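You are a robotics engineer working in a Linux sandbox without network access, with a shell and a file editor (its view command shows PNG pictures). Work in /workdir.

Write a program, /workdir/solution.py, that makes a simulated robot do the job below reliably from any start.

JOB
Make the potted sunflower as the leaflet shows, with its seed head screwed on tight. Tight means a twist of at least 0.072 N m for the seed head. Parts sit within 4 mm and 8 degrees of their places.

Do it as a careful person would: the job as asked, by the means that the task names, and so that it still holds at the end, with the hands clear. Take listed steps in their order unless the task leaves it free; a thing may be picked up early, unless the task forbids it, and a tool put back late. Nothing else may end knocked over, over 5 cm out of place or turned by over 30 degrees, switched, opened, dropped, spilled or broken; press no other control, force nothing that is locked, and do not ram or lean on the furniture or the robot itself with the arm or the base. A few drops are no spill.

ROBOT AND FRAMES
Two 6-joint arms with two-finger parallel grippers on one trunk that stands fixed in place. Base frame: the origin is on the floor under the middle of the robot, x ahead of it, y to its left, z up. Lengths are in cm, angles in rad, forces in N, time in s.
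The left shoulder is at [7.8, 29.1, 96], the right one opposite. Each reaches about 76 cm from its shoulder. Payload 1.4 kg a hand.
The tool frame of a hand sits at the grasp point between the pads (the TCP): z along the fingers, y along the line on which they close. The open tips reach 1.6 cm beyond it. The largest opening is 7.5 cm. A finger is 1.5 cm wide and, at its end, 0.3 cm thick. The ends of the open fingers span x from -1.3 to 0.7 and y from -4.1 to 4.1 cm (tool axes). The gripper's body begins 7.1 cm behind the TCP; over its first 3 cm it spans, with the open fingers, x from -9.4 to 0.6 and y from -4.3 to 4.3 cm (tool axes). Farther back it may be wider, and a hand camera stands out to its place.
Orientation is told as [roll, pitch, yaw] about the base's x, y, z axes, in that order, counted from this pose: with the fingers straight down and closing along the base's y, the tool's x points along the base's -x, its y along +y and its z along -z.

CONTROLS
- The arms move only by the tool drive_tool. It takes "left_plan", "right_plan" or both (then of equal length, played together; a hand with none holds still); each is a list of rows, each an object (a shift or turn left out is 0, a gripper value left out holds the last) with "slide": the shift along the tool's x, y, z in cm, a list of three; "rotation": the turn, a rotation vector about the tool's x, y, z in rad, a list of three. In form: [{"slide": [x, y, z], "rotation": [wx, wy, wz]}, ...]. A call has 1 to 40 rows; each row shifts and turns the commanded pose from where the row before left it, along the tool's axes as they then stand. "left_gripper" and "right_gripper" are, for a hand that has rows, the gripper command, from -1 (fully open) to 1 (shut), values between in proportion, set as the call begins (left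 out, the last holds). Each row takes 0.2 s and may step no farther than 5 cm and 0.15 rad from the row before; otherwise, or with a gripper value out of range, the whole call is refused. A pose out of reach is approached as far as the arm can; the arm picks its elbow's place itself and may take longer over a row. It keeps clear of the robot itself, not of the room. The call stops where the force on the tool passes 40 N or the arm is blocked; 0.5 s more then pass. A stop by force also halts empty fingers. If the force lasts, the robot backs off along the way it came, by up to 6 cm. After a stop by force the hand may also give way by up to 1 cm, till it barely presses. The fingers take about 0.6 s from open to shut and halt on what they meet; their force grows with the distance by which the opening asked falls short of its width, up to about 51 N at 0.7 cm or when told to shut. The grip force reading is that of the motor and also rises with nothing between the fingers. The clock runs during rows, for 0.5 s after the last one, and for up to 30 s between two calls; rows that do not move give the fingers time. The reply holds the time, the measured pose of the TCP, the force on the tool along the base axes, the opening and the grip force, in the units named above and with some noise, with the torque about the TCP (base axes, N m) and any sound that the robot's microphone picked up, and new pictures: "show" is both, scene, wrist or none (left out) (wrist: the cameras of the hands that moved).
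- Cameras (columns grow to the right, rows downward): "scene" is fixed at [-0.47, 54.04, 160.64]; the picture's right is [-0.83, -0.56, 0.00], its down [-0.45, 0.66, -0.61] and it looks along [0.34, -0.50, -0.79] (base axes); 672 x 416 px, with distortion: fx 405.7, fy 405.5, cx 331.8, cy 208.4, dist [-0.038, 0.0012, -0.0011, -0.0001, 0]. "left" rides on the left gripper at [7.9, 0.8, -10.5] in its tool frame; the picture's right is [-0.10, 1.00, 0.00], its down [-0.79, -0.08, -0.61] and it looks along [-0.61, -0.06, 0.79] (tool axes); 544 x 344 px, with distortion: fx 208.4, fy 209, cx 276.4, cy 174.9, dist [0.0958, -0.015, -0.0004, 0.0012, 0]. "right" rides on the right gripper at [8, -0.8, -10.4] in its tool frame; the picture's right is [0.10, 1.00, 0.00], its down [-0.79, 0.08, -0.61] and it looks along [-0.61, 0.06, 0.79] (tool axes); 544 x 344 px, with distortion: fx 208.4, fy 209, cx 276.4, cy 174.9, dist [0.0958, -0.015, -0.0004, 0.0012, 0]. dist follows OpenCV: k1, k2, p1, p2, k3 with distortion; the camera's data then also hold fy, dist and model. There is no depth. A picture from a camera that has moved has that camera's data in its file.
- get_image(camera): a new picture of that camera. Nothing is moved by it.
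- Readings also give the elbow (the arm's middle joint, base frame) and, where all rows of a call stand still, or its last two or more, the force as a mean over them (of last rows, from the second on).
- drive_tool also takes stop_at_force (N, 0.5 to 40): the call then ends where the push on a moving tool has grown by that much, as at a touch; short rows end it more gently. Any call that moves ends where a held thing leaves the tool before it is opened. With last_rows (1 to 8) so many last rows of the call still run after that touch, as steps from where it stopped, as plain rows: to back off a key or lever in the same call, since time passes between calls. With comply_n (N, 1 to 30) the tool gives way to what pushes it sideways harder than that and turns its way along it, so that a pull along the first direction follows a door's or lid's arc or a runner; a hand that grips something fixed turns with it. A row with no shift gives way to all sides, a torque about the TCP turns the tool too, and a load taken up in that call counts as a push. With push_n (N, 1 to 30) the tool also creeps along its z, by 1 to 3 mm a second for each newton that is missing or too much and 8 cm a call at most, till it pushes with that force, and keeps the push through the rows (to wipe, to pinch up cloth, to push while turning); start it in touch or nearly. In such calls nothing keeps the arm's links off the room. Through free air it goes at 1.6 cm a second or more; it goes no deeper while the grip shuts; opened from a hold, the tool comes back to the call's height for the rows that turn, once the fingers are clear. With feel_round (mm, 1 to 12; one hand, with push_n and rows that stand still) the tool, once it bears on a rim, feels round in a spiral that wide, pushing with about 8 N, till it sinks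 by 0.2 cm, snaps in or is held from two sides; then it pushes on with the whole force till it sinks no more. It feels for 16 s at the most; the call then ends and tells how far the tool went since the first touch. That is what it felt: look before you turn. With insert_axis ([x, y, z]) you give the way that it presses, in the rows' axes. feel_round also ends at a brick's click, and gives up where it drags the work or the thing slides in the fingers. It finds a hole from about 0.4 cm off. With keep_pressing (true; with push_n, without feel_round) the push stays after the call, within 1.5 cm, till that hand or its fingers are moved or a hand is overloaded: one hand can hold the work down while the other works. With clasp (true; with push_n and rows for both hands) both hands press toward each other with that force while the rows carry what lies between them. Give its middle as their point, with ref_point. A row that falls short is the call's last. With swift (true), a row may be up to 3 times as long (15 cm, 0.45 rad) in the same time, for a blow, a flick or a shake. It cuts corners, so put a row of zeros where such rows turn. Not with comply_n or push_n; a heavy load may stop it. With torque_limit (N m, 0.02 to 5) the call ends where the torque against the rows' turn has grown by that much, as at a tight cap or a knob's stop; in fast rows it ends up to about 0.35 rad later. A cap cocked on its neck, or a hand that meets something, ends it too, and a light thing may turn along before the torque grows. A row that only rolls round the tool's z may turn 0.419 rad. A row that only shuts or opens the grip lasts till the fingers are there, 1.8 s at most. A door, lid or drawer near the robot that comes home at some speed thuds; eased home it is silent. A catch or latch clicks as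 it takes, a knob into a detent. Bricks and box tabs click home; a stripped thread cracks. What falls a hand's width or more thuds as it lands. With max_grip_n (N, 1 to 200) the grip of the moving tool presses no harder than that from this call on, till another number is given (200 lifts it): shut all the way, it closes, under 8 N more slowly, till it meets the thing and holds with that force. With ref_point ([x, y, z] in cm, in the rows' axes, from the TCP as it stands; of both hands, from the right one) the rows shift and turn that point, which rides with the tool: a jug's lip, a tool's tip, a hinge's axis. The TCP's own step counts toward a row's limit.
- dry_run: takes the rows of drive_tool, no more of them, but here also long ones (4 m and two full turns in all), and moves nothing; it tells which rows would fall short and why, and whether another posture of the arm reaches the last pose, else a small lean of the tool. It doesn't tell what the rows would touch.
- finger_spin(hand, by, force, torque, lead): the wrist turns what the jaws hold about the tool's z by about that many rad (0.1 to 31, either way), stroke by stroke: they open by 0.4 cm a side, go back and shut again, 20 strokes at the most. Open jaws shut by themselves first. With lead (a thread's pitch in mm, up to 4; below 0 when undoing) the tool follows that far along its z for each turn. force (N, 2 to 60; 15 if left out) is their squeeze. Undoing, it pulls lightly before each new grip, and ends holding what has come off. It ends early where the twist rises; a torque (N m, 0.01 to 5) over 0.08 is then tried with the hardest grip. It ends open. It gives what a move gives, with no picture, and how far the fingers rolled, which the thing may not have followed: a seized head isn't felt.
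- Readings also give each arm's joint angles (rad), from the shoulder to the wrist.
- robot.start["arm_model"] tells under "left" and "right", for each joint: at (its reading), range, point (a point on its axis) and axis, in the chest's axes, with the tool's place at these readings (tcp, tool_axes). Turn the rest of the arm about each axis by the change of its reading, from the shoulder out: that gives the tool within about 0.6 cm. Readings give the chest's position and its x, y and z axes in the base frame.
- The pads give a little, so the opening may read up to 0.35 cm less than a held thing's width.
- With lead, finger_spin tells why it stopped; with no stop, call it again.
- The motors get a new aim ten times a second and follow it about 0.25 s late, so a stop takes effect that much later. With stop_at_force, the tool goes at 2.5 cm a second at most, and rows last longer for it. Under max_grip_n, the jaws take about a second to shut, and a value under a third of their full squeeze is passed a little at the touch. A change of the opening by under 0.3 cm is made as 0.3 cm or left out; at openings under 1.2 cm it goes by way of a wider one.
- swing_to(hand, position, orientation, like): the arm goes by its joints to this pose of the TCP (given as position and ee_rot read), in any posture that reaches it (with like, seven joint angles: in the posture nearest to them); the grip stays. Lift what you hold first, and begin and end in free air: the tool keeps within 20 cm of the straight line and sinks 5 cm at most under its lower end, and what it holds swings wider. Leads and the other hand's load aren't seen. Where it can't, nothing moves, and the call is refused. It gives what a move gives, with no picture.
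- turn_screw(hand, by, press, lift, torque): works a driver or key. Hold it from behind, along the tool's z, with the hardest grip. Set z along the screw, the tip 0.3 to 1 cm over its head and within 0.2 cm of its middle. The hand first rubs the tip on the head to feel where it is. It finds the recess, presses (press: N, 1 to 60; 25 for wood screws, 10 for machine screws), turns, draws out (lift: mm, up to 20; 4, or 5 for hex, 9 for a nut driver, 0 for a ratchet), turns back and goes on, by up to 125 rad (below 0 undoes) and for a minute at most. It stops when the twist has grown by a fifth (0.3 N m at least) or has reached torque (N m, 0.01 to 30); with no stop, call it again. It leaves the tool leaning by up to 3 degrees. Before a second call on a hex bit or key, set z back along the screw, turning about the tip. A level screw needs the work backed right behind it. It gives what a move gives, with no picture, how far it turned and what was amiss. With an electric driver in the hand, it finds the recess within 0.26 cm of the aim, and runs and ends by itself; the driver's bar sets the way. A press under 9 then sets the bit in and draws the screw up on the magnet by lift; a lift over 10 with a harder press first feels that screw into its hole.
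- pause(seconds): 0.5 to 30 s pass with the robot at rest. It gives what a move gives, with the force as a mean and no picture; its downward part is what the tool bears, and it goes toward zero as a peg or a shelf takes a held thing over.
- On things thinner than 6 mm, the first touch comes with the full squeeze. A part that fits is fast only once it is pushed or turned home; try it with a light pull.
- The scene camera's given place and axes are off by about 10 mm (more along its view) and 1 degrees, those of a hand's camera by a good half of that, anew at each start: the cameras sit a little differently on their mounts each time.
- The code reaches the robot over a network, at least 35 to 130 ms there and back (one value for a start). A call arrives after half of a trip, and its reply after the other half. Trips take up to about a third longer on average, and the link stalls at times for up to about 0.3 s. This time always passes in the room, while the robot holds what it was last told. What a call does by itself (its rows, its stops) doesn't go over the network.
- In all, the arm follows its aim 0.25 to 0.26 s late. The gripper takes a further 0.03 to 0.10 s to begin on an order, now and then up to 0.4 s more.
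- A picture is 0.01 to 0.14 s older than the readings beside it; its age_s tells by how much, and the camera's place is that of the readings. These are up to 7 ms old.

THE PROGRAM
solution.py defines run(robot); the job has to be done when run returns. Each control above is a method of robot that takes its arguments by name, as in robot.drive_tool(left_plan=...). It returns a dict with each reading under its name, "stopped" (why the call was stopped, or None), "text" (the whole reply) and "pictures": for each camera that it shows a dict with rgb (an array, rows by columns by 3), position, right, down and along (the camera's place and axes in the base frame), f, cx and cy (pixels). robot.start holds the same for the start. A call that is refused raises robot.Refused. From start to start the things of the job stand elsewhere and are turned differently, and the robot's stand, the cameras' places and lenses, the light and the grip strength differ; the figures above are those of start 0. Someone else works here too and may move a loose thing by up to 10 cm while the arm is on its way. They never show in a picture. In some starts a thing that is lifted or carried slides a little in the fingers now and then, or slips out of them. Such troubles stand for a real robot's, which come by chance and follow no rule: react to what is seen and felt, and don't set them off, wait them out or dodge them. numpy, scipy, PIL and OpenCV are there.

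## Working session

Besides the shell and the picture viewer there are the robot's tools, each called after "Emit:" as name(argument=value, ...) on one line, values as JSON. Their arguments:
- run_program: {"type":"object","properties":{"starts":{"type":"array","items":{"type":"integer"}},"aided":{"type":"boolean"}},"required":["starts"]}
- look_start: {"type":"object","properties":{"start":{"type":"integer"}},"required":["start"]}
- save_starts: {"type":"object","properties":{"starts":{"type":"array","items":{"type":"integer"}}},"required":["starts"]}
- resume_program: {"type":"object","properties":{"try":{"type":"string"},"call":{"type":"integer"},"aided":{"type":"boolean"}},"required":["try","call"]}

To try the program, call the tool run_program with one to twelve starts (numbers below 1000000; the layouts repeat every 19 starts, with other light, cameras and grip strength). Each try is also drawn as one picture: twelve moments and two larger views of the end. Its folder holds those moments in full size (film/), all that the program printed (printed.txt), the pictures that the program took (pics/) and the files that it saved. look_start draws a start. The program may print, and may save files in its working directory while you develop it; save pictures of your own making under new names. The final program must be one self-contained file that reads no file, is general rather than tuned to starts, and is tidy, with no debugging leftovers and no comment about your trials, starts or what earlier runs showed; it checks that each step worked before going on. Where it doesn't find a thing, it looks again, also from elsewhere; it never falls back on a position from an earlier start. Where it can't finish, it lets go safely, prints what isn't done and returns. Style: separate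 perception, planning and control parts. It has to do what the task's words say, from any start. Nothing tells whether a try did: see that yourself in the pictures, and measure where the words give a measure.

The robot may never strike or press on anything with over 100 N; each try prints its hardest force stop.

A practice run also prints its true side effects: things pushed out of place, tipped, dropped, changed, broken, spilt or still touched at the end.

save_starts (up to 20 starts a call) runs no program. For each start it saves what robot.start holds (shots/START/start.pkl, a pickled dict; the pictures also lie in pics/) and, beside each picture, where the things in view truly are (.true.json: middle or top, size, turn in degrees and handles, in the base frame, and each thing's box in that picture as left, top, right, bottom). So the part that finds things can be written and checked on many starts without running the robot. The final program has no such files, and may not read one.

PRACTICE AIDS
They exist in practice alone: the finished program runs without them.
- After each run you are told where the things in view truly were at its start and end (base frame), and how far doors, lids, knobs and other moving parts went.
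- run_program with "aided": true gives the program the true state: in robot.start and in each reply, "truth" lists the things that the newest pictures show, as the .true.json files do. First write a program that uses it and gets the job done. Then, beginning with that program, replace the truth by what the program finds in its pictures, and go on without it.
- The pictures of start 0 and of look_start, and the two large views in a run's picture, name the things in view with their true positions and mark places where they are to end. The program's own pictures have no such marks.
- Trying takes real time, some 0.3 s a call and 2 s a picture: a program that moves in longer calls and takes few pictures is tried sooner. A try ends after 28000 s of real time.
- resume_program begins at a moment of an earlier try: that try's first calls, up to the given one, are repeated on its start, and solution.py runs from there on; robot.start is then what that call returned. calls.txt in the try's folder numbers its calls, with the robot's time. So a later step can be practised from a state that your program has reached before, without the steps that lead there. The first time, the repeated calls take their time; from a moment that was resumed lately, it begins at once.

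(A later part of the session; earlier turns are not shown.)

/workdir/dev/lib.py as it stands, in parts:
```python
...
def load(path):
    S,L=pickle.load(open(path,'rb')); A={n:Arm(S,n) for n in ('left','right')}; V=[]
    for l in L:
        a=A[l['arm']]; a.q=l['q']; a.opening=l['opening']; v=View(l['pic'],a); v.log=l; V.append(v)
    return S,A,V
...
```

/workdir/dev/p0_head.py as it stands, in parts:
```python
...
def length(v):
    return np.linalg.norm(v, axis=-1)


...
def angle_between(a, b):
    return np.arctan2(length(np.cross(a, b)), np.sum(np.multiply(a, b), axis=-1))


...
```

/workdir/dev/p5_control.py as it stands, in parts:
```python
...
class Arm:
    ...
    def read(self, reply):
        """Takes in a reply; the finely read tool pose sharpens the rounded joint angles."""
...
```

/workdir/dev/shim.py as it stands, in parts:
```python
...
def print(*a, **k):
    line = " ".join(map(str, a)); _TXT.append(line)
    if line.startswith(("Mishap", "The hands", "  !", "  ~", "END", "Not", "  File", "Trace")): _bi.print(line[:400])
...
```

```bash
cd /workdir/dev; cat p4_scene.py; cat shim.py; cat build.py; cat sm.sh; cat ed.py
```

```text
TABLE = 75.0
BOARD_HALVES, BOARD_THICKNESS = np.array([13.44, 9.44]), 0.8
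POT_HEIGHT, SOIL_HEIGHT = 8.8, 8.4
STEM_FLANGE, STEM_SHOULDER, STEM_LENGTH = 8.5, 14.5, 19.6
# shares of a thing's outline that must match: to find it, to follow it, and to follow it from close by
SURE, LIKELY, FAINT = 0.55, 0.4, 0.3


@dataclass(eq=False)
class Kind:
    """What a thing looks like, in its own frame: z up from the middle of its underside."""
    name: str
    contours: list
    repeats: int          # how often its look repeats round z; 0 if it is round
    levels: tuple         # heights over the table at which its colour is looked for
    radius: float = 0.0   # of the hub
    height: float = 0.0   # of the hub
    grip: float = 0.0     # height at which the fingertips belong

    @property
    def pieces(self):
        return self.contours[0].pieces


def hub_part(name, colour, radius, height, bore, grip, count, strand, *stations):
    body = [lathed((radius, 0), (radius, height))] + petals(count, strand, *stations)
    contours = [Contour(body, colour), Contour([lathed((radius, height))], colour, "lighter", 8),
                Contour([lathed((bore, height))], colour, "darker", 4)]
    return Kind(name, contours, count, (1.4,), radius, height, grip)


BOARD = Kind("board", [Contour([box(*np.outer(BOARD_HALVES, (-1, 1)), (0, BOARD_THICKNESS))], "wood", worth=20)],
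             2, (BOARD_THICKNESS,))
POT = Kind("pot", [Contour([lathed((4.27, 0), (5.3, 6.7)), lathed((5.62, 6.7), (5.72, POT_HEIGHT))],
                           "terracotta")], 0, (3, 6))
STEM = Kind("stem", [Contour([lathed((0.785, 3), (0.785, STEM_FLANGE)),
                              lathed((0.86, STEM_FLANGE - 0.15), (0.86, STEM_FLANGE)),
                              lathed((0.545, STEM_FLANGE), (0.545, STEM_SHOULDER))], "green"),
                     Contour([lathed((0.26, STEM_SHOULDER), (0.26, STEM_LENGTH))], "green", "any", 4),
                     Contour([box((-0.56, 0.56), (-0.56, 0.56), (0, 2.9))], "green", worth=8)],
            0, (5, 7, 9, 11, 13), 0.545, STEM_SHOULDER, 9.0)
POT_HOLE = Kind("hole", [Contour([box((-0.8, 0.8), (-0.8, 0.8), (SOIL_HEIGHT,))], "brown", "darker", 10),
                         POT.contours[0]], 4, ())
STEM_FOOT = Kind("foot", [Contour(STEM.contours[2].pieces, "green")], 4, ())
FALLEN = frame(turn([0, np.pi / 2, 0]), [-7.0, 0.0, 0.8])  # a stem that lies along x
FALLEN_STEM = Kind("fallen stem", [Contour([apply(FALLEN, piece) for piece in STEM.pieces], "green")], 1, (1.2,))
LEAVES = hub_part("leaf pair", "green", 1.08, 1.83, 0.62, 0.75, 2, 0.22, (1.3, 0.3, 0.3), (2.3, 1.25, 0.33),
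                  (3.8, 1.45, 0.6), (5.6, 1.0, 1.22), (7.05, 0, 2.0))
CALYX = hub_part("calyx", "green", 1.21, 1.2, 0.34, 0.6, 6, 0.25, (1.3, 0.14, 0.25), (1.7, 0.31, 0.3),
                 (2.15, 0.34, 0.36), (2.6, 0.26, 0.47), (2.92, 0, 0.6))
LARGE_RING = hub_part("large petal ring", "yellow", 1.32, 1.5, 0.34, 0.86, 12, 0.27, (1.5, 0.2, 0.25),
                      (2.8, 0.5, 0.3), (3.9, 0.6, 0.6), (5.0, 0.48, 0.97), (5.98, 0, 1.42))
SMALL_RING = hub_part("small petal ring", "orange", 1.31, 1.5, 0.33, 0.86, 10, 0.25, (1.5, 0.11, 0.25),
                      (2.2, 0.44, 0.4), (3.05, 0.54, 0.68), (3.84, 0.37, 1.08), (4.33, 0, 1.42))
SEED_HEAD = Kind("seed head", [Contour([lathed((1.87, 0), (2.02, 0.3), (2.02, 0.95), (1.75, 1.5),
                                               (1.0, 1.8), (0.3, 1.9))], "brown")], 0, (1.4,), 2.0, 1.2, 0.3)


def nudged(pose, x):
    """Poses shifted by x[:3] and turned by x[3:] about their own origins, along the base axes."""
    moved = pose.copy()
    moved[..., :3, :3] = turn(x[..., 3:]) @ pose[..., :3, :3]
    moved[..., :3, 3] += x[..., :3]
    return moved


def doubt(shift, lift, tilt, yaw):
    """The covariance of a pose from its standard errors."""
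    return np.diag(np.square([shift, shift, lift, tilt, tilt, yaw]))


def lever(offset):
    """How a small shift and turn at one point show at another that is fixed to it at this offset."""
    return np.block([[np.eye(3), np.cross(np.eye(3), offset).T], [np.zeros((3, 3)), np.eye(3)]])


def matched_share(outlines):
    points = np.concatenate(outlines)
    return points.sum() / max(len(points), 25)


@dataclass
class Sighting:
    """Where a thing was seen, how surely, and for each picture how well its outline's points matched."""
    pose: np.ndarray
    covariance: np.ndarray
    outlines: list = ()

    @property
    def support(self):
        return matched_share(self.outlines)

    @property
    def point(self):
        return self.pose[:3, 3]

    @property
    def axis(self):
        return self.pose[:3, 2]

    @property
    def tilt(self):
        return angle_between(self.axis, UP)


def measure_together(things, cameras, reaches, riders=()):
    """Fits the poses of things and cameras to pictures.

    things is {kind: rough Sighting} and cameras {view: covariance of its pose}.  riders are pairs
    of a thing and the thing or view that carries it, carriers first; its covariance is then about its carrier.
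    Gives the new Sightings and {view: its camera's pose}.
    """
    keys, count = [*things, *cameras], len(things)
    starts = [thing.pose for thing in things.values()] + [view.camera for view in cameras]
    links = np.eye(6 * len(keys)).reshape(len(keys), 6, -1)
    for rider, carrier in [map(keys.index, pair) for pair in riders]:
        links[rider] += lever((starts[rider] - starts[carrier])[:3, 3]) @ links[carrier]
    links = np.vstack(links)
    prior = links @ block_diag(*[thing.covariance for thing in things.values()], *cameras.values()) @ links.T

    def poses_for(x):
        return nudged(np.array(starts), x.reshape(-1, 6))

    def placements(x):
        poses = poses_for(x)
        return (inverse(poses[count:])[:, None] @ poses[:count]).reshape(-1, 4, 4)

    x, covariance, matched = fit_contours([(view, kind.contours) for view in cameras for kind in things],
                                          placements, prior, reaches)
    poses, found = poses_for(x), {}
    for k, kind in enumerate(things):
        part = slice(6 * k, 6 * k + 6)
        found[kind] = Sighting(poses[k], covariance[part, part], matched[k::count])
    return found, dict(zip(cameras, poses[count:]))


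def measure(kind, views, guess, covariance, reaches=(8, 5, 3, 2)):
    """Fits one thing's pose to pictures, of which the first is taken as it reads."""
    cameras = {view: doubt(0.15, 0.1, 0.003, 0.003) * (1e-4 if view is views[0] else 1) for view in views}
    return measure_together({kind: Sighting(guess, covariance)}, cameras, reaches)[0][kind]


def candidates(kind, views, count, cell=0.3):
    """The likeliest upright poses of a thing, from a map of its colour over the table."""
    xs, ys = np.arange(10, 78, cell), np.arange(-62, 62, cell)
    evidence = 0
    for height in kind.levels:
        points = np.stack(np.meshgrid(xs, ys, TABLE + height), -1)[:, :, 0]
        votes, weights = 0, 1e-6
        for view in views:
            local = apply(inverse(view.camera), points)
            pixels = view.pixels(local)
            weight = (view.sample(view.hidden, pixels, 255) < 128) * (local[..., 2] > 3) / length(local) ** 3
            votes = votes + weight * view.sample(view.share(kind.contours[0].colour), pixels)
            weights = weights + weight
        evidence = evidence + np.float32(votes / weights) / len(kind.levels)
    half = int((max(length(piece[:, :2]).max() for piece in kind.pieces) + 2) / cell)
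    yaws = np.arange(0, 2 * np.pi / kind.repeats, 0.11) if kind.repeats else [0.0]
    scores = []
    for yaw in yaws:
        inside = np.zeros((2 * half + 1,) * 2, np.uint8)
        for piece in kind.pieces:
            corners = np.int32(np.round(apply(upright(0.0, yaw), piece)[:, :2] / cell + half))
            cv2.fillConvexPoly(inside, cv2.convexHull(corners), 1)
        gap = cv2.distanceTransform(1 - inside, cv2.DIST_L2, 3) * cell
        border = (gap > 0.3) & (gap < 2)
        scores.append(cv2.filter2D(evidence, -1, np.float32(inside / inside.sum() - border / border.sum())))
    best, score = np.argmax(scores, 0), np.max(scores, 0)
    poses = []
    while len(poses) < count and score.max() > 0.12:
        row, column = np.unravel_index(np.argmax(score), score.shape)
        poses.append(upright([xs[column], ys[row], TABLE], yaws[best[row, column]]))
        cv2.circle(score, (int(column), int(row)), half + 3, 0.0, -1)
    return poses


def search(kind, views, possible):
    """Looks for a loose thing wherever possible(point) holds; gives its best Sighting, or None."""
    standing, lying = doubt(1, 0.15, 0.01, 0.01), doubt(1, 0.5, 0.2, 0.1)
    on_board = upright(BOARD_THICKNESS * UP)
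    looks = {POT: [(POT, [np.eye(4)], standing)],
             STEM: [(STEM, [on_board], standing), (FALLEN_STEM, [shifted(FALLEN, 0.4 * UP)], lying)]}
    over_edge = [frame(turn(0.3 * level(heading)), 0.5 * UP) for heading in np.arange(4) * np.pi / 2]
    found = []
    for look, postures, covariance in looks.get(kind, [(kind, [on_board, np.eye(4), *over_edge], lying)]):
        for pose in [pose for pose in candidates(look, views, 7) if possible(pose[:3, 3])][:4]:
            near = sorted(views, key=lambda view: -view.prominence(pose[:3, 3] + UP * np.mean(look.levels)))[:4]
            for posture in postures:
                guess = pose @ posture if kind is STEM else shifted(posture @ upright(0.0, yaw_of(pose)), pose[:3, 3])
                found.append(measure(kind, near, guess, covariance, (12, 8, 5, 3, 2)))
                if not 0.15 < found[-1].support < 0.78:
                    break
    print("search", kind.name, [(s.point.round(1).tolist(), round(float(s.tilt), 2), round(float(s.support), 2)) for s in sorted(found, key=lambda s: -s.support)[:3]])  # dbg
    found = [sighting for sighting in found if sighting.support > (SURE if kind in looks else 0.62)]
    return max(found, key=lambda sighting: sighting.support, default=None)


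def calibrate_fingers(arm, views):
    """Finds where the camera really sits from the outline of the fingers in its pictures; tells if that is sure."""
    given = inverse(arm.given_mount)
    shifts = np.stack(np.meshgrid(*[np.arange(-2.4, 2.5, 0.2)] * 3), -1).reshape(-1, 3)
    score = 0
    for view in views:
        view.hidden[:] = 0
        view.hide(given, [PALM])
        points, _, normals, _ = view.outline(given, fingers(view.opening))
        pixels, margin = view.pixels(apply(given, points[::3]) + shifts[:, None]), 3 * normals[::3]
        dark = view.share("dark")
        score = score + np.mean(view.sample(dark, pixels - margin) * (1 - view.sample(dark, pixels + margin)), 1)
    guess = shifted(given, shifts[np.argmax(score)])
    for view in views:
        view.hidden[:] = 0
        view.hide(guess, [PALM])
    sightings = [(view, [Contour(fingers(view.opening), "dark")]) for view in views]
    x, _, matched = fit_contours(sightings, lambda x: np.array([nudged(guess, x)] * len(views)),
                                 doubt(0.5, 0.5, 0.008, 0.008), (5, 3, 2, 2))
    print("fingers", inverse(guess)[:3, 3], inverse(nudged(guess, x))[:3, 3], np.array([m.mean() for m in matched]))  # dbg
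    arm.grip = nudged(guess, x)
    set_errors(arm, ARM_ERRORS[0])
    for view in views:
        view.hidden[:] = 0
        view.hide(arm.grip, fingers(view.opening) + [PALM])
    return max(points.mean() for points, view in zip(matched, views) if view.opening > 3) > LIKELY


# what an arm's joint offsets, camera mount and stand are off by: the usual values and their spread
ARM_ERRORS = np.array([[0, 0.008, 0.006, 0, 0, 0, 0.15, 0, -0.35, 0, -0.007, 0, 0.1, 0, -0.2, 0, -0.022],
                       [0.006, 0.009, 0.006, 0.045, 0.03, 0.05, 0.12, 0.05, 0.12, 0.003, 0.006, 0.003,
                        0.2, 0.1, 0.06, 0.0015, 0.006]])


def set_errors(arm, errors):
    """The readings hide part of the wrist's offset by a shift of the whole arm."""
    shift = errors[12:15] + [22 * errors[3], 8 * errors[4] - 3 * errors[5], 0]
    arm.errors, arm.offsets, arm.mount = errors, errors[:6], nudged(inverse(arm.grip), errors[6:12])
    arm.stand = shifted(turned_about(np.eye(4), arm.base, turn([*errors[15:], 0])), shift)


def calibrate_arms(arms, views):
    """Finds the arms' errors that make all pictures agree on the two boards and the pot.

    Gives the boards' poses, or None if they and the pot were not clearly seen.
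    """
    poses = candidates(BOARD, views, 2) + candidates(POT, views, 1)
    if len(poses) < 3:
        return None
    kinds, (usual, spread) = (BOARD, BOARD, POT), ARM_ERRORS
    joints = [np.array([view.q for view in views if view.arm is arm]) for arm in arms]
    views = [view for arm in arms for view in views if view.arm is arm]

    def unpack(x):
        for arm, part in zip(arms, x[9:].reshape(2, -1)):
            set_errors(arm, usual + part)
        return np.array([nudged(pose, np.r_[dx, dy, 0, 0, 0, yaw])
                         for pose, (dx, dy, yaw) in zip(poses, x[:9].reshape(3, 3))])

    def placements(x):
        things = unpack(x)
        cameras = np.vstack([arm.camera_at(q) for arm, q in zip(arms, joints)])
        return (inverse(cameras)[:, None] @ things).reshape(-1, 4, 4)

    start = np.r_[np.zeros(9), np.concatenate([arm.errors - usual for arm in arms])]
    x, _, matched = fit_contours([(view, kind.contours) for view in views for kind in kinds], placements,
                                 np.diag(np.square([4, 4, 0.15] * 3 + [*spread] * 2)),
                                 (30, 22, 15, 10, 6, 4, 3, 2), start)
    things = unpack(x)
    return things[:2] if min(np.concatenate(matched[k::3]).mean() for k in range(3)) > 0.45 else None


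# ---------------------------------------------------------------- development shim (not in the final file)
import pickle as _pk, traceback as _tb, base64 as _b64, zlib as _zl, time as _time
np.set_printoptions(precision=2, suppress=True, linewidth=170)
import builtins as _bi
_TXT = []
def print(*a, **k):
    line = " ".join(map(str, a)); _TXT.append(line)
    if line.startswith(("Mishap", "The hands", "  !", "  ~", "END", "Not", "  File", "Trace")): _bi.print(line[:400])
_LOG = {"views": [], "fits": [], "calls": [], "ckpt": {}}
_NAMES = {'plaster-filled flower pot': POT, 'sunflower stem': STEM, 'leaf pair': LEAVES, 'calyx': CALYX,
          'large petal ring': LARGE_RING, 'small petal ring': SMALL_RING, 'seed head': SEED_HEAD}
_KINDS = {k: v for k, v in globals().items() if isinstance(v, Kind)}
_KNAME = {v: k for k, v in _KINDS.items()}
class _Proxy:
    def __init__(s, robot, n=0): s._r = robot; s.start = robot.start; s.Refused = robot.Refused; s.n = n; s.truth = {}; s.last = robot.start
    def __getattr__(s, name):
        f = getattr(s._r, name)
        def g(*a, **k):
            r = f(*a, **k); s.n += 1; s.last = r
            tr = r.get("truth")
            if tr:
                for t in (tr["things"] if isinstance(tr, dict) else tr): s.truth[t["name"]] = dict(t, call=s.n)
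            _LOG["calls"].append(dict(n=s.n, name=name, args={x: y for x, y in k.items() if "plan" not in x}, rows=max([len(y) for x, y in k.items() if "plan" in x] + [0]),
                
                reply={x: y for x, y in r.items() if x not in ("pictures", "arm_model")}))
            if r.get("stopped") or "out of reach" in r["text"]: print("  !", s.n, r.get("stopped"), [l[:150] for l in r["text"].split("\n") if "reach" in l])
            for l in r["text"].split("\n"):
                if "sound" in l.lower() or "heard" in l.lower(): print("  ~", s.n, l[:150])
            return r
        return g
_JOB = [None]
def _cal(a): return dict(offsets=a.offsets.copy(), mount=a.mount.copy(), grip=a.grip.copy(), q=a.q.copy(), opening=a.opening, way=a.way.copy(), drift=a.drift.copy(), stand=a.stand.copy())
_look = Body.look
def _look2(self, arm):
    v = _look(self, arm); v.n = self.robot.n
    p = self.robot.last["pictures"][arm.name]
    _LOG["views"].append(dict(n=v.n, arm=arm.name, pic={k: x for k, x in p.items() if k != "rgb"}, arms={a.name: _cal(a) for a in self.arms},
                              truth={k: dict(t) for k, t in self.robot.truth.items()},
                              held={a.name: (_KNAME[h[0]], h[1]) for a, h in _JOB[0].scene.held.items()}))
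    return v
Body.look = _look2
_mt = measure_together
def measure_together(things, cameras, reaches, riders=()):
    r = _mt(things, cameras, reaches, riders)
    d = lambda T: {_KNAME.get(x, x.name): (y.pose.copy(), y.covariance.copy(), y.support if len(y.outlines) else 0) for x, y in T.items()}
    nm = lambda x: _KNAME[x] if isinstance(x, Kind) else x.n
    _LOG["fits"].append(dict(things=d(things), views=[v.n for v in cameras], slack=list(cameras.values()), reaches=reaches, riders=[(nm(a), nm(b)) for a, b in riders],
                             found=d(r[0]), cameras=[v.camera for v in cameras], cams=list(r[1].values()), per={_KNAME[x]: [(round(float(o.sum())), len(o)) for o in y.outlines] for x, y in r[0].items()}, at=_JOB[0].body.robot.n))
    return r
class _P(_pk.Pickler):
    def persistent_id(s, o):
        if isinstance(o, Kind): return _KNAME[o]
        if isinstance(o, _Proxy): return "robot"
        if isinstance(o, type) and o.__name__ in globals() and globals()[o.__name__] is o and o.__module__ == Kind.__module__: return "cls:" + o.__name__
def _dump(job):
    import io; f = io.BytesIO(); _P(f, 2).dump(job); return f.getvalue()
def _load(data, robot):
    import io
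    class U(_pk.Unpickler):
        def persistent_load(s, i): return robot if i == "robot" else globals()[i[4:] if i.startswith("cls:") else i]
    return U(io.BytesIO(data)).load()
def run(robot):
    if _RESUME:
        first, n, data = _RESUME; robot = _Proxy(robot, n); job = _load(_zl.decompress(_b64.b64decode(data)), robot)
    else:
        first = 0; robot = _Proxy(robot); job = Job(robot)
        _LOG["start"] = {k: ({c: {x: y for x, y in p.items() if x != "rgb"} for c, p in v.items()} if k == "pictures" else v) for k, v in robot.start.items()}
    _JOB[0] = job
    try:
        for i, step in enumerate(job.steps().values()):
            if i < first: continue
            _LOG["ckpt"][i] = (robot.n, _dump(job))
            if i >= _STOP: break
            t = _time.process_time(); step()
            print("step", i, "done: call", robot.n, "clock", [c["reply"]["clock"] for c in _LOG["calls"] if "clock" in c["reply"]][-1:], "cpu %.0f" % (_time.process_time() - t))
        _extra(job)
    except Exception:
        _TXT.append(_tb.format_exc()); print("END", _tb.format_exc().splitlines()[-1], [l.strip()[-30:] for l in _tb.format_exc().splitlines() if "File" in l][-3:])
        try: job.stand_down()
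        except Exception: _TXT.append(_tb.format_exc()); print("END stand_down failed")
    _LOG["ckpt"]["end"] = (robot.n, _dump(job))
    open("out.txt", "w").write("\n".join(_TXT) + "\n"); print("END", [l for l in _TXT if l.startswith("step")][-1:], [l for l in _TXT if l.startswith("tight")])
    _pk.dump(_LOG, open("log.pkl", "wb"))
def _extra(job): pass
"""build.py [final] [stop=N] [resume=RUN:STEP[:FIRST]] [extra=file]"""
import sys,glob,pickle,base64,zlib,os
d=os.path.dirname(os.path.abspath(__file__))
o=dict(a.split('=') if '=' in a else (a,1) for a in sys.argv[1:])
s='\n\n'.join(open(f).read().rstrip('\n')+'\n' for f in sorted(glob.glob(d+'/p[0-9]_*.py')))
if 'final' in o:
    s=''.join(l for l in s.splitlines(True) if not l.rstrip().endswith('# dbg'))
    print('long lines',[i+1 for i,l in enumerate(s.splitlines()) if len(l)>120])
else:
    s+=open(d+'/shim.py').read()+'_STOP=%s\n'%o.get('stop',99); r=None
    if 'resume' in o:
        run,step,*first=o['resume'].split(':'); run=sorted(glob.glob(d+'/../runs/'+run+'*'),key=len)[0]
        n,data=pickle.load(open(run+'/log.pkl','rb'))['ckpt'][int(step) if step!='end' else step]
        r=(int(first[0] if first else step),n,base64.b64encode(zlib.compress(data)).decode()); print('resume try',os.path.basename(run),'call',n)
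    s+='_RESUME=%r\n'%(r,)
    if 'extra' in o: s+=open(d+'/'+o['extra']).read()
compile(s,'solution.py','exec'); open(d+'/../solution.py','w').write(s); print(s.count('\n'),'lines')
#!/bin/bash
# summary of a run's out.txt
for d in /workdir/runs/$1*; do echo "== $(basename $d)"; grep -v "^line\|^search\|^fingers\|^foot\|^stroke\|^  pick\|^  corner\|^pinch\|^pull\|^check\|^dip\|^take\|^step\|^stem\|^  File\|^    \|^Traceback\|^$\|^<run" $d/out.txt | cut -c1-130; echo "dips $(grep -c '^dip' $d/out.txt) lines $(grep -c '^line' $d/out.txt) $(grep '^step' $d/out.txt | awk '{printf "%s ", $5}')"; done
def sub(f,a,b):
    f={'0':'p0_head.py','2':'p2_shapes.py','3':'p3_vision.py','4':'p4_scene.py','5':'p5_control.py','6':'p6_plan.py','7':'p7_hands.py','8':'p8_job.py'}.get(str(f),f)
    s=open(f).read(); assert s.count(a)==1,(f,s.count(a),a); open(f,'w').write(s.replace(a,b))
def cut(f,a,b,new=''):
    f={'0':'p0_head.py','2':'p2_shapes.py','3':'p3_vision.py','4':'p4_scene.py','5':'p5_control.py','6':'p6_plan.py','7':'p7_hands.py','8':'p8_job.py'}.get(str(f),f)
    s=open(f).read(); assert s.count(a)==1,(f,s.count(a),a); i=s.index(a); j=s.index(b,i); open(f,'w').write(s[:i]+new+s[j:])
```

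```bash
cd /workdir/runs; ls | tr '\n' ' '; echo; grep -il "slip" */out.txt */printed.txt 2>/dev/null; grep -ih "slip" */out.txt | sort | uniq -c | head; cd ../dev; ./sm.sh 032; ./sm.sh 031
```

```text
002_start2 003_start2 004_start2 005_start7 006_start0 008_start1 008_start10 008_start11 008_start13 008_start4 008_start7 009_start1 010_start1 011_start1 011_start4 012_start0 012_start7 013_start0 013_start7 014_start0 015_start0 015_start14 015_start6 015_start9 016_start0 016_start7 017_start0 017_start1 017_start2 017_start4 018_start0 019_start0 019_start1 019_start2 019_start3 019_start4 019_start5 020_start0 021_start0 022_start0 023_start0 024_start0 024_start1 024_start2 024_start3 024_start5 024_start6 025_start0 025_start1 025_start2 025_start3 026_start0 026_start1 026_start2 026_start3 027_start1 027_start12 027_start15 027_start16 027_start17 027_start18 027_start23 027_start8 028_start1 028_start12 028_start15 028_start17 028_start18 028_start8 029_start20 029_start31 029_start34 029_start5 029_start7 030_start20 030_start4 030_start5 030_start7 031_start38 031_start41 031_start44 031_start47 031_start48 031_start49 032_start38 032_start47 032_start49 032_start51 032_start52 032_start54 
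024_start3/out.txt
024_start5/out.txt
025_start1/out.txt
024_start3/printed.txt
024_start5/printed.txt
025_start1/printed.txt
      1 Trying again: a part slipped out of the left hand.
      2 Trying again: a part slipped out of the right hand.
== 032_start38
  wide 26 0.03 0.77
Mishap: the fingers could not be brought round the seed head.
tight 12 [0.15 0.26] 0.04 0.05068668894404382
dips 7 lines 65 22 92 156 214 250 322 437 610 610 
== 032_start47
tight 10 [0.02 0.07 0.17 0.21] 0.02 0.040261347377342105
dips 8 lines 51 22 86 153 203 242 310 359 499 499 
== 032_start49
tight 10 [0.1  0.24] 0.03 -0.09772050283495659
dips 7 lines 46 22 85 131 177 227 276 328 455 455 
== 032_start51
tight 10 [0.14 0.19] 0.03 0.0874813185182326
  wide 497 0.51 0.8
dips 7 lines 55 23 78 158 203 270 323 363 500 500 
== 032_start52
tight 12 [0.1  0.07 0.24] 0.04 -0.012373924590587393
dips 7 lines 46 22 77 142 179 217 269 322 483 483 
== 032_start54
Mishap: the large petal ring could not be lined up.
Mishap: a pose is out of the left arm's reach.
tight 10 [0.13 0.25] 0.05 0.030847522068416566
dips 7 lines 64 22 73 156 219 373 425 471 598 598 
== 031_start38
Mishap: the calyx is not where it was.
Mishap: neither hand can take the seed head to its seat.
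Mishap: neither hand can take the seed head to its seat.
Mishap: neither hand can take the seed head to its seat.
Mishap: neither hand can take the seed head to its seat.
Mishap: neither hand can take the seed head to its seat.
Mishap: neither hand can take the seed head to its seat.
END <run_path>.Trouble: it kept going wrong with the seed head ['olution.py", line 2137, in run', 'ion.py", line 2030, in persist'
dips 6 lines 40 22 112 178 235 271 334 
== 031_start41
Mishap: the leaf pair is not where it was.
Mishap: neither hand can take the seed head to its seat.
Mishap: neither hand can take the seed head to its seat.
Mishap: neither hand can take the seed head to its seat.
tight 10 [0.06 0.14 0.25] 0.04 0.05672646301453099
dips 7 lines 57 22 88 188 250 318 354 450 582 582 
== 031_start44
Mishap: the seed head is not where it was.
tight 10 [0.   0.06 0.18] 0.03 0.028332264881047564
dips 12 lines 86 22 73 134 438 488 552 667 820 820 
== 031_start47
Mishap: the fingers could not be brought round the seed head.
tight 11 [0.26] 0.04 0.01696269797176697
dips 7 lines 58 22 80 128 178 228 270 366 521 521 
== 031_start48
Mishap: neither hand can take the seed head to its seat.
tight 10 [0.08 0.16 0.27] 0.04 0.010516526013734762
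dips 7 lines 49 22 89 146 222 265 320 384 516 516 
== 031_start49
Mishap: neither hand can take the seed head to its seat.
  wide 289 0.54 0.59
  wide 292 0.5 0.56
  wide 297 0.5 0.54
  wide 308 0.47 0.6
Mishap: the seed head is not seen on its seat.
  ! 344 None ['left hand out of reach, approached as far as the arm can: row 15 (row 15: joint 4 at its end (1 is at the shoulder)
Mishap: the left arm was stopped on its way.
  ! 345 None ['left hand out of reach, approached as far as the arm can: row 1 (row 1: joint 4 at its end (1 is at the shoulder); 
Mishap: the left arm was stopped on its way.
  ! 346 None ['left hand out of reach, approached as far as the arm can: row 1 (row 1: joint 4 at its end (1 is at the shoulder); 
Mishap: the left arm was stopped on its way.
  ! 347 None ['left hand out of reach, approached as far as the arm can: row 1 (row 1: joint 4 at its end (1 is at the shoulder); 
Mishap: the left arm was stopped on its way.
END <run_path>.Trouble: it kept going wrong with the seed head ['olution.py", line 2137, in run', 'ion.py", line 2030, in persist'
  ! 348 None ['left hand out of reach, approached as far as the arm can: row 1 (row 1: joint 4 at its end (1 is at the shoulder); 
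The hands are not clear yet: the left arm was stopped on its way.
  ! 349 None ['left hand out of reach, approached as far as the arm can: row 1 (row 1: joint 4 at its end (1 is at the shoulder); 
The hands are not clear yet: the left arm was stopped on its way.
  ! 350 None ['left hand out of reach, approached as far as the arm can: row 1 (row 1: joint 4 at its end (1 is at the shoulder); 
The hands are not clear yet: the left arm was stopped on its way.
dips 7 lines 44 22 73 122 167 217 256 
```

```bash
cd /workdir/dev; cat lib.py; ls; ls ../runs/032_start38 | head -20
```

```text
import os,pickle,glob,json,time
from scipy.optimize import least_squares
_d='/workdir/dev'
for _f in sorted(glob.glob(_d+'/p[0-9]_*.py')):
    if 'tmp' not in _f: exec(compile(open(_f).read(),_f,'exec'))
np.set_printoptions(precision=3,suppress=True,linewidth=170)
def load(path):
    S,L=pickle.load(open(path,'rb')); A={n:Arm(S,n) for n in ('left','right')}; V=[]
    for l in L:
        a=A[l['arm']]; a.q=l['q']; a.opening=l['opening']; v=View(l['pic'],a); v.log=l; V.append(v)
    return S,A,V
def show(view,items=(),scale=2,crop=None,gamma=0.75):
    "items: (pixels,colour)"
    im=(255*np.clip(view.rgb[...,::-1],0,1)**gamma).astype(np.uint8)
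    x0,y0,x1,y1=crop or (0,0,im.shape[1],im.shape[0]); x0=max(int(x0),0); y0=max(int(y0),0)
    im=im[y0:int(y1),x0:int(x1)]
    if im.size==0: return np.zeros((10,10,3),np.uint8)
    im=cv2.resize(im,None,fx=scale,fy=scale,interpolation=cv2.INTER_CUBIC)
    for px,c in items:
        for p in px:
            if np.all(np.abs(p)<5000): cv2.circle(im,tuple(np.int32(((p-[x0,y0]+0.5)*scale-0.5)*8)),8,c,-1,cv2.LINE_AA,3)
    return im[::-1,::-1].copy()
def hcat(ims):
    H=max(i.shape[0] for i in ims); return np.hstack([cv2.copyMakeBorder(i,0,H-i.shape[0],0,3,0) for i in ims])
def vcat(ims):
    W=max(i.shape[1] for i in ims); return np.vstack([cv2.copyMakeBorder(i,0,3,0,W-i.shape[1],0) for i in ims])
def grid(ims,n,out='../v/a.png'): cv2.imwrite(out,vcat([hcat(ims[i:i+n]) for i in range(0,len(ims),n)]))
def nudged_own(P,x): return P@frame(turn(x[3:6]),x[:3])
def hulldist(view,placement,pieces,px):
    "signed pixel distance of points to the union"
    best=np.full(len(px),1e9)
    for piece in pieces:
        p=view.pixels(apply(placement,piece)); loc=apply(placement,piece); fl=loc[:,:2]/loc[:,2:]
        o=cv2.convexHull(np.float32(fl*200),returnPoints=False)[:,0]; h=fl[o]*200; s=np.roll(h,-1,0)-h; n=unit(s)@[[0,-1],[1,0]]
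        best=np.minimum(best,(px@n.T-np.sum(h*n,1)).max(1))
    return best
def undist(view,px):
    K=np.array([[view.focal[0],0,view.centre[0]],[0,view.focal[1],view.centre[1]],[0,0,1]])
    return cv2.undistortPoints(px[:,None].astype(float),K,view.distortion)[:,0]*200
NAMES={'plaster-filled flower pot':POT,'sunflower stem':STEM,'leaf pair':LEAVES,'calyx':CALYX,'large petal ring':LARGE_RING,'small petal ring':SMALL_RING,'seed head':SEED_HEAD}
def truth(n):
    T={}
    for f in glob.glob(f'{_d}/../shots/{n%19}/pics/*.true.json'):
        for t in json.load(open(f))['things']: T[t['name']]=t
    return T
class FakeRobot:
    def __init__(s,n): s.start=pickle.load(open(f'{_d}/../shots/{n}/start.pkl','rb'))
def world(n):
    b=Body(FakeRobot(n)); sc=Scene(); T=truth(n)
    for name,k in NAMES.items():
        t=T[name]; sc.seen[k]=Sighting(upright([*t['centre'][:2],max(t['foot_top_z'][0],t['centre'][2]-t['size'][2]/2)],np.radians(t['yaw'])),np.eye(6))
    sc.boards=[upright([*T[k]['centre'][:2],75],np.radians(T[k]['yaw'])) for k in ('petal board','stem board')]
    sc.keep_off_leaflet()
    for a in b.arms: a.opening=0
    pl=Planner(b,sc)
    for a in b.arms: a.q=pl.home[a]
    return b,sc,pl
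def hpr(P):
    z=P[:3,2]; h=heading_of(z); p=np.arccos(-z[2]); R=hand_frame(0.,h,p)[:3,:3].T@P[:3,:3]; return np.round([h,p,np.arctan2(R[1,0],R[0,0])],2)
def runlog(tag):
    run=sorted(glob.glob(f'{_d}/../runs/{tag}*'),key=len)[0]; L=pickle.load(open(run+'/log.pkl','rb')); L['dir']=run; return L
_S0=None
def arms_of(cal,start):
    A={}
    for n,c in cal.items():
        a=Arm(start,n); a.__dict__.update({k:np.copy(x) if isinstance(x,np.ndarray) else x for k,x in c.items()}); A[n]=a
    return A
def startof(L):
    if 'start' in L: return L['start']
    n=L['dir'].split('start')[-1]
    for r in sorted(glob.glob(f'{_d}/../runs/*_start{n}/log.pkl'))[::-1]:
        M=pickle.load(open(r,'rb'))
        if isinstance(M,dict) and 'start' in M: L['start']=M['start']; return M['start']
def getview(L,n,cal=None):
    e=[v for v in L['views'] if v['n']==n][0]; A=arms_of(e['arms'],startof(L))
    if cal:
        for k,a in A.items(): a.offsets,a.mount,a.grip,a.stand=cal[k]['offsets'],cal[k]['mount'],cal[k]['grip'],cal[k].get('stand',np.eye(4))
    a=A[e['arm']]; o=A['left' if e['arm']=='right' else 'right']
    F=sorted([f for f in glob.glob(L['dir']+'/pics/*.png') if 'scene' not in f],key=lambda f:int(os.path.basename(f).split('_')[0]))
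    f=F[len(F)-len(L['views'])+[v['n'] for v in L['views']].index(n)]; assert e['arm'] in f
    v=View(dict(e['pic'],rgb=cv2.imread(f)[...,::-1]),a); v.n=n; v.log=e; v.other=o
    v.hide(a.grip,fingers(a.opening)+[PALM]); v.hide(inverse(v.camera)@o.pose,fingers(o.opening)+HAND_BODY); return v
KINDS={k:v for k,v in list(globals().items()) if isinstance(v,Kind)}
def fitpics(L,ats,scale=4,w=70,h=50,up=0.5,draw=True,which=-1):
    ims=[]
    for f in [f for f in L['fits'] if f['at'] in ats]:
        for n,cam in zip(f['views'],f['cams']):
            v=getview(L,n); it=[]
            for (k,(P,C,s)),col in zip(f['found'].items(),((255,255,0),(255,0,255),(0,0,255),(0,255,255),(255,0,0),(255,255,255),(0,255,0))):
                for c in KINDS[k].contours: it.append((v.outline(inverse(cam)@P,c.pieces)[1],col))
            c=v.pixels(apply(inverse(cam)@list(f['found'].values())[which][0],up*UP)); ims.append(show(v,it if draw else [],scale,(c[0]-w,c[1]-h,c[0]+w,c[1]+h)))
    return ims
def fitlist(L,a=0,b=1e9,last=2):
    for f in L['fits']:
        if a<=f['at']<=b:
            F=list(f['found'].items()); F=[x for i,x in enumerate(F) if x[0]=='STEM' or i>=len(F)-last+1]
            print(f['at'],*['%s %s %s %.2f'%(k[:5],P[:3,3].round(2),P[:2,2].round(3),s) for k,(P,C,s) in F],*[(c-d)[:3,3].round(2) for c,d in zip(f['cams'],f['cameras'])])
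def calls(L,a,b,arm):
    for c in L['calls']:
        r=c['reply']
        if a<=c['n']<=b and c['name']!='get_image': print(c['n'],c['rows'],r['clock'],r[arm+'_position'],r[arm+'_grip_width'],'F',r[arm+'_ft_force'],'M',r[arm+'_moment'])
def loadjob(L,step):
    import io
    class U(pickle.Unpickler):
        def persistent_load(s,i): return None if i=='robot' else globals()[i[4:] if i.startswith('cls:') else i]
    return U(io.BytesIO(L['ckpt'][step][1])).load()
def refit(L,f,**kw):
    V={n:getview(L,n) for n in f['views']}
    for v,c in zip(V.values(),f['cameras']): v.arm.drift=c@inverse(v.camera)@v.arm.drift
    things={KINDS[k]:Sighting(P,C) for k,(P,C,s) in f['things'].items()}
    nm=lambda x: KINDS[x] if isinstance(x,str) else V[x]
    return measure_together(things,{v:kw.get('slack',1)*s for v,s in zip(V.values(),f['slack'])},kw.get('reaches',f['reaches']),[(nm(a),nm(b)) for a,b in f['riders']])
def world2(n,upto=None):
    b,sc,pl=world(n); T=truth(n)
    for name,k in NAMES.items():
        if k in (POT,STEM): continue
        s=sc.seen[k]; tilt=np.radians(T[name].get('tilt',0))
        if tilt>0.03:
            mid=np.array(T[name]['centre']); places=[apply(inverse(bd),mid)[:2] for bd in sc.boards]
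            be=min((bd[:3,:2]@(p-np.clip(p,-BOARD_HALVES+0.3,BOARD_HALVES-0.3)) for bd,p in zip(sc.boards,places)),key=length)
            R=turn(np.cross(UP,unit(be))*tilt)@s.pose[:3,:3]; s.pose=frame(R,mid-R[:,2]*T[name]['size'][2]/2)
    sc.fixtures.append((sc.seen[STEM].pose, (1.1, 1.1), 0.0, 2.7))
    for k in SEATS:
        if upto is None: break
        if not (sc.built and pl.reach_to(sc.seen[POT].point)<51):
            pull,_=pl.pull()
            if length(pull)>1.5:
                for x in (POT,*sc.built): sc.seen[x].pose=shifted(sc.seen[x].pose,pull)
        if k is upto: break
        sc.seen[k]=Sighting(sc.mate(k)@upright(SEATS[k]*UP,1.57*(k is LEAVES)),np.eye(6)); sc.built.append(k)
    return b,sc,pl
bak1
bak2
bak4
base0.py
base1.py
base2.py
build.py
cal.py
cal2.pkl
cal2.py
cal3.py
cam.py
cam0.pkl
cam14.pkl
cam6.pkl
cam9.pkl
e1.py
ed.py
fing.py
fitkin.py
kin0.py
lib.py
o1
o1.txt
o2
o2.txt
old_tmp.py
ortho.py
p0_head.py
p2_shapes.py
p3_vision.py
p4_scene.py
p5_control.py
p6_plan.py
p7_hands.py
p8_job.py
reg.py
reg2.py
reg3.py
res.py
sfm.py
shim.py
shp.py
sm.sh
t.py
t1.py
t2.py
t_creep.py
tile.py
x1.py
x2.py
x3.py
x4.py
x5.py
x_cal.py
calls.txt
film
film.png
log.pkl
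out.txt
pics
printed.txt
solution.py
```

```bash
cd /workdir/runs; for r in 024_start3 024_start5 025_start1; do echo == $r; grep -n -B4 -A8 "slipped" $r/out.txt | cut -c1-200; done
```

```text
== 024_start3
42-take calyx left 3.2 0.5
43-  pick [ 0.19 -0.   -0.12] [-0.3  0.9  0.9]
44-  corner [ 0.15 -0.01  0.45] 2.21
45-  ! 212 stopped in row 8 (left hand): the held thing left the tool; the commanded pose is now the measured one []
46:Trying again: a part slipped out of the left hand.
47-take calyx left 3.0 0.5
48-  pick [ 0.13 -0.21  0.06] [ 0.3 -0.1  1.4]
49-  corner [ 0.14 -0.05  0.58] 2.24
50-line 243 [-0.67  0.27] 2.46 [-0.01  0.06 -0.  ]
51-line 246 [0.02 0.14] 1.49 [ 0.01  0.01 -0.  ]
52-line 249 [0.02 0.12] 0.75 [ 0. -0. -0.]
53-line 259 [-0.  -0.2] 0.76 [-0.   -0.01  0.  ]
54-line 265 [ 0.01 -0.05] 0.89 [-0.   -0.01  0.  ]
== 024_start5
4-take stem right 2.9 0.8
5-  pick [-0.    0.17 -0.11] [-1.4 -0.5  0.2]
6-  corner [0.08 0.04 9.07] 0.98
7-  ! 41 stopped in row 21 (right hand): the held thing left the tool; the commanded pose is now the measured one []
8:Trying again: a part slipped out of the right hand.
9-Trying again: the stem is nowhere to be seen.
10-Trying again: the stem is nowhere to be seen.
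11-Trying again: the stem is nowhere to be seen.
12-Trying again: the stem is nowhere to be seen.
13-Traceback (most recent call last):
14-  File "solution.py", line 1750, in run
15-    t = _time.process_time(); step()
16-                              ~~~~^^
== 025_start1
50-Trying again: the right arm has no room where it is needed.
51-Trying again: the right arm has no room where it is needed.
52-Trying again: the right arm has no room where it is needed.
53-  ! 243 stopped in row 16 (right hand): the held thing left the tool; the commanded pose is now the measured one []
54:Trying again: a part slipped out of the right hand.
55-Traceback (most recent call last):
56-  File "solution.py", line 1985, in run
57-    t = _time.process_time(); step()
58-                              ~~~~^^
59-  File "solution.py", line 1903, in <lambda>
60-    return ([self.survey] + [lambda kind=kind: self.persist(self.add, kind) for kind in SEATS]
61-                                               ~~~~~~~~~~~~^^^^^^^^^^^^^^^^
62-  File "solution.py", line 1900, in persist
```

```bash
cd /workdir/dev; cat > /tmp/slipstat.py <<'E'
exec(open('/workdir/dev/lib.py').read())
import sys
for d in sorted(glob.glob('/workdir/runs/02[6-9]*')+glob.glob('/workdir/runs/03*')):
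    try: L=pickle.load(open(d+'/log.pkl','rb'))
    except Exception as e: print(d,'no log'); continue
    prev={}; out=[]
    for v in L['views']:
        H=v['held']
        for a,(k,P) in H.items():
            if a in prev and prev[a][0]==k:
                dp=length(P[:3,3]-prev[a][1][:3,3]); da=angle_between(P[:3,2],prev[a][1][:3,2])
                if dp>0.35 or da>0.12: out.append((v['n'],k,round(dp,2),round(da,2)))
        prev=H
    print(os.path.basename(d),[(int(a),b,float(c),float(e)) for a,b,c,e in out])
E
python3 /tmp/slipstat.py
```

```text
026_start0 [(67, 'STEM', 0.5, 0.0), (70, 'STEM', 0.35, 0.01), (131, 'STEM', 0.36, 0.03), (285, 'STEM', 0.37, 0.01)]
026_start1 [(46, 'STEM', 0.39, 0.01)]
026_start2 [(46, 'STEM', 0.57, 0.01), (326, 'SEED_HEAD', 0.36, 0.06)]
026_start3 []
027_start1 []
027_start12 []
027_start15 []
027_start16 []
027_start17 []
027_start18 []
027_start23 []
027_start8 []
028_start1 [(53, 'STEM', 0.38, 0.01)]
028_start12 [(53, 'STEM', 0.38, 0.03), (73, 'STEM', 0.53, 0.01)]
028_start15 [(53, 'STEM', 0.63, 0.01)]
028_start17 [(556, 'SEED_HEAD', 0.36, 0.04)]
028_start18 [(53, 'STEM', 0.6, 0.02), (430, 'SEED_HEAD', 0.4, 0.06)]
028_start8 [(411, 'SEED_HEAD', 0.36, 0.04)]
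029_start20 [(53, 'STEM', 0.39, 0.01)]
029_start31 [(53, 'STEM', 0.42, 0.0)]
029_start34 [(53, 'STEM', 0.66, 0.02)]
029_start5 [(53, 'STEM', 0.4, 0.0), (371, 'SEED_HEAD', 0.11, 0.16)]
029_start7 []
030_start20 [(374, 'SEED_HEAD', 0.37, 0.05)]
030_start4 []
030_start5 [(52, 'STEM', 0.42, 0.01)]
030_start7 []
031_start38 [(52, 'STEM', 0.62, 0.02)]
031_start41 [(52, 'STEM', 0.66, 0.01)]
031_start44 []
031_start47 [(52, 'STEM', 0.36, 0.0)]
031_start48 []
031_start49 [(291, 'SEED_HEAD', 0.51, 0.13), (310, 'SEED_HEAD', 0.51, 0.1)]
032_start38 [(52, 'STEM', 0.4, 0.01)]
032_start47 []
032_start49 [(297, 'SEED_HEAD', 0.36, 0.11)]
032_start51 [(53, 'STEM', 0.43, 0.01)]
032_start52 []
032_start54 [(334, 'LARGE_RING', 0.56, 0.03)]
```

```bash
cd /workdir/dev; cat /tmp/hd.py; grep -n "take seed" -A32 ../runs/032_start38/out.txt | cut -c1-140 | head -60
```

```text
import sys
exec(open('/workdir/dev/lib.py').read())
if len(sys.argv)>1 and sys.argv[1]!='-': exec(open(sys.argv[1]).read())
runs=[os.path.basename(d) for d in sorted(glob.glob('/workdir/runs/0[23]*')) if os.path.basename(d)[:3] in ('028','029','030','031')]
R={'loose':[],'held':[],'on':[]}
for tag in runs:
    L=runlog(tag); VV={v['n']:v for v in L['views']}; seen=set(); cnt={k:0 for k in R}
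    for f in L['fits']:
        if 'SEED_HEAD' not in f['things'] or f['at'] in seen or len(f['views'])>2: continue
        v=VV[f['views'][-1]]; t=v['truth'].get('seed head'); s=v['truth'].get('sunflower stem')
        if not t or t['call']<v['n']-1: continue
        held=any(isinstance(b,int) for a,b in f['riders'])
        typ='held' if held else 'on' if 'STEM' in f['things'] else 'loose'
        if typ=='loose' and len(f['views'])>1: continue
        seen.add(f['at']); cnt[typ]+=1
        if cnt[typ]>{'loose':5,'held':4,'on':2}[typ]: continue
        if typ=='on' and t['centre'][2]<99: continue
        found,cams=refit(L,f); h=found[SEED_HEAD]; c=apply(h.pose,0.95*UP)
        e=c-np.array(t['centre'])
        if typ!='loose': e=e-(apply(found[STEM].pose,19.6*UP)-np.array(s['centre'])-9.8*UP)
        cam=list(cams.values())[0]
        if typ=='loose': e=turn(-UP*heading_of(cam[:3,2]))@e
        R[typ].append([*e,np.degrees(h.tilt)-t['tilt'],h.support,int(tag[:3]),int(tag.split('start')[1]),f['at']])
np.set_printoptions(precision=2)
for k,r in R.items():
    r=np.array(r); ok=length(r[:,:3])<1.5
    print(k,len(r),'mean',r[ok,:5].mean(0),'sd',r[ok,:5].std(0),'sup<.55',(r[:,4]<0.55).sum(),'<.45',(r[:,4]<0.45).sum(),'far',(~ok).sum())
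pickle.dump(R,open('/tmp/hd_%s.pkl'%os.path.basename(sys.argv[1]),'wb'))
90:take seed head left 5.0 0.6
91-line 325 [ 2.18 -1.01] 5.04 [-0.04 -0.13  0.02]
92-line 327 [ 0.36 -0.  ] 1.39 [0.02 0.06 0.  ]
93-line 333 [-0.09  0.16] 1.52 [ 0.04  0.12 -0.02]
94-line 335 [-0.11  0.17] 0.92 [ 0.02  0.12 -0.  ]
95-line 339 [-0.03  0.06] 0.87 [0.03 0.14 0.  ]
96-line 341 [-0.3   0.24] -0.01 [ 0.03  0.11 -0.  ]
97-line 343 [-0.29  0.15] 1.23 [ 0.04  0.14 -0.01]
98-line 347 [-0.16  0.06] 1.12 [ 0.03  0.15 -0.01]
99-line 349 [-0.61  0.1 ] 1.33 [-0.    0.02 -0.01]
100-line 351 [ 0.19 -0.25] 1.73 [-0.01 -0.02 -0.03]
101-line 353 [ 0.37 -0.38] 0.86 [-0.02 -0.07  0.03]
102-line 355 [0.19 0.29] 1.46 [-0.01 -0.01  0.02]
103-line 357 [0.14 0.3 ] 0.79 [-0.01 -0.02  0.01]
104-line 359 [ 0.02 -0.04] 0.75 [-0.04 -0.01 -0.03]
105-Mishap: the fingers could not be brought round the seed head.
106-search pot [([45.3, -1.2, 74.9], 0.0, 0.79)]
107-search seed head [([33.8, 19.5, 75.1], 0.15, 0.97), ([54.5, -1.1, 75.6], 0.4, 0.36), ([54.4, -1.0, 75.9], 0.61, 0.35)]
108:take seed head left 4.7 0.7
109-line side 383 [-0.13  0.09  4.27]
110-line side 385 [-0.18 -0.13  1.35]
111-  pick 2 [-0.27  0.09  0.  ] [-0.3  0.9  5.1]
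112-  corner [ 0.13 -0.06  0.32] 3.81
113-line 394 [0.01 0.32] 1.81 [-0.06 -0.01  0.  ]
114-line 398 [0.04 0.29] 0.65 [-0.06 -0.03  0.  ]
115-line 408 [ 0.06 -0.09] 0.56 [-0.08 -0.04  0.  ]
116-line 411 [ 0.01 -0.23] 1.04 [-0.02  0.    0.  ]
117-line 420 [-0.05 -0.19] 0.98 [-0.02  0.01  0.  ]
118-line 425 [-0.04 -0.02] 1.1 [-0.01  0.01  0.  ]
119-dip 19.6 [-0.01 -0.09 18.96] [-0.8  1.1 -0.1]
120-check seed head 0.32 0.021
121-step 6 done: call 437 clock [684.5] cpu 8
122-stroke 0 3 [0.06 0.23 0.27] [0.03 0.01 0.05 0.02] 3.92 0.31
123-stroke 1 1 [0.12 0.03 0.25] [0.05 0.03 0.01 0.03] 3.86 0.32
124-stroke 2 0 [-0.03 -0.13 -0.15] [0.04 0.03 0.08 0.07] 3.86 0.32
125-stroke 3 0 [ 0.02 -0.13  0.13] [0.05 0.04 0.02 0.02] 3.92 0.29
126-stroke 4 0 [ 0.03  0.15 -0.23] [0.04 0.03 0.07 0.06] 3.92 0.26
127-stroke 5 1 [ 0.12 -0.11  0.19] [ 0.05  0.04 -0.02  0.03] 3.95 0.22
128-stroke 6 0 [-0.16 -0.02 -0.01] [0.04 0.02 0.02 0.01] 3.98 0.19
129-stroke 7 3 [-0.2   0.05  0.08] [0.01 0.05 0.04 0.05] 3.98 0.16
130-stroke 8 0 [0.32 0.11 0.1 ] [0.05 0.06 0.07 0.03] 3.98 0.15
131-stroke 9 0 [-0.1   0.08 -0.06] [0.01 0.04 0.05 0.05] 3.92 0.11
132-stroke 10 0 [ 0.06 -0.01 -0.11] [-0.01  0.    0.06  0.01] 3.86 0.1
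133-stroke 11 0 [ 0.1   0.01 -0.18] [0.04 0.03 0.06 0.11] 3.89 0.02
134-tight 12 [0.15 0.26] 0.04 0.05068668894404382
135-step 7 done: call 610 clock [968.5] cpu 16
136-check stem 0.02 0.013
137-check leaf pair 0.06 0.017
138-check calyx 0.04 0.018
139-check large petal ring 0.06 0.013
140-check small petal ring 0.01 0.015
```

```bash
cd /workdir/dev; grep -n "take large" -A45 ../runs/032_start54/out.txt | cut -c1-140 | head -70
```

```text
59:take large petal ring left 5.5 0.5
60-line 222 [2.44 0.6 ] 4.51 [-0.01 -0.02  0.  ]
61-line 224 [ 0.12 -0.07] 1.41 [-0.01  0.   -0.  ]
62-line 226 [ 0.1  -0.07] 0.97 [-0.   -0.01 -0.01]
63-  pick 3 [0.09 0.04 0.11] [-1.2  0.6  1.4]
64-  corner [ 0.26 -0.01  0.93] 2.32
65-line 236 [0.26 0.49] 1.86 [ 0.02 -0.01  0.  ]
66-line 239 [-0.13  0.16] 1.85 [0.01 0.01 0.  ]
67-line 242 [-0.17  0.08] 0.46 [-0.01 -0.01 -0.  ]
68-line 252 [-0.05 -0.02] 0.2 [-0.01 -0.01 -0.  ]
69-line 256 [-0.02 -0.05] 0.22 [-0.02 -0.02 -0.  ]
70-line 260 [-0.01 -0.07] 0.25 [-0.02 -0.02 -0.  ]
71-line 268 [-0.05 -0.07] -0.1 [-0.02 -0.01 -0.  ]
72-line 272 [-0.05 -0.07] 0.32 [-0.01 -0.01 -0.  ]
73-line 275 [-0.03 -0.09] 0.3 [-0.01 -0.01 -0.  ]
74-line 284 [ 0.06 -0.  ] 0.04 [-0.01 -0.01 -0.  ]
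75-line 288 [ 0.07 -0.04] -0.01 [-0.01 -0.02 -0.  ]
76-line 292 [0.25 0.05] 0.28 [-0.01 -0.01 -0.  ]
77-line 296 [ 0.33 -0.02] 0.18 [-0.01 -0.01 -0.  ]
78-line 300 [0.33 0.  ] 0.66 [-0. -0. -0.]
79-line 307 [ 0.01 -0.11] 0.48 [-0.01  0.01  0.  ]
80-line 313 [ 0.04 -0.11] 0.23 [-0.01  0.01  0.  ]
81-Mishap: the large petal ring could not be lined up.
82-search pot [([37.5, -3.8, 74.8], 0.01, 0.75), ([45.2, -4.2, 75.0], 0.0, 0.04)]
83-line 335 [-0.46  0.65] 2.12 [0.04 0.02 0.  ]
84-Mishap: a pose is out of the left arm's reach.
85-search pot [([37.5, -3.8, 74.8], 0.01, 0.73), ([44.8, -4.1, 75.0], 0.0, 0.04)]
86-line 355 [-0.4   0.51] 2.07 [0.03 0.01 0.  ]
87-line 358 [ 0.24 -0.07] 0.73 [-0.01 -0.01 -0.  ]
88-line 361 [-0.02  0.01] 0.88 [-0.01 -0.   -0.  ]
89-dip 19.6 [-0.08 -0.05 18.94] [-1.1  1.8 -0.8]
90-check large petal ring 0.05 0.01
91-step 4 done: call 373 clock [596.3] cpu 12
92-take small petal ring right 6.0 0.5
93-line 376 [1.8  0.55] 4.33 [ 0.01 -0.01  0.  ]
94-line 378 [ 0.2  -0.05] 1.2 [0. 0. 0.]
95-line 380 [ 0.09 -0.06] 1.26 [ 0.    0.01 -0.  ]
96-  pick 3 [ 0.04 -0.06  0.17] [-2.   0.9  4.1]
97-  corner [ 0.2  -0.    0.92] 2.44
98-line 390 [-0.47  0.03] 1.91 [ 0.01  0.01 -0.  ]
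99-line 393 [-0.48  0.02] 0.55 [ 0.03 -0.02  0.  ]
100-line 403 [ 0.08 -0.03] 0.47 [ 0.03 -0.05 -0.  ]
101-line 406 [-0.08  0.12] 1.23 [0.01 0.   0.  ]
102-line 410 [-0.09  0.11] 0.63 [ 0.01 -0.01 -0.  ]
103-line 413 [ 0.   -0.01] 0.64 [ 0.01 -0.02 -0.  ]
104-dip 19.6 [ 0.08 -0.13 18.82] [-0.6 -0.1 -0.7]
```

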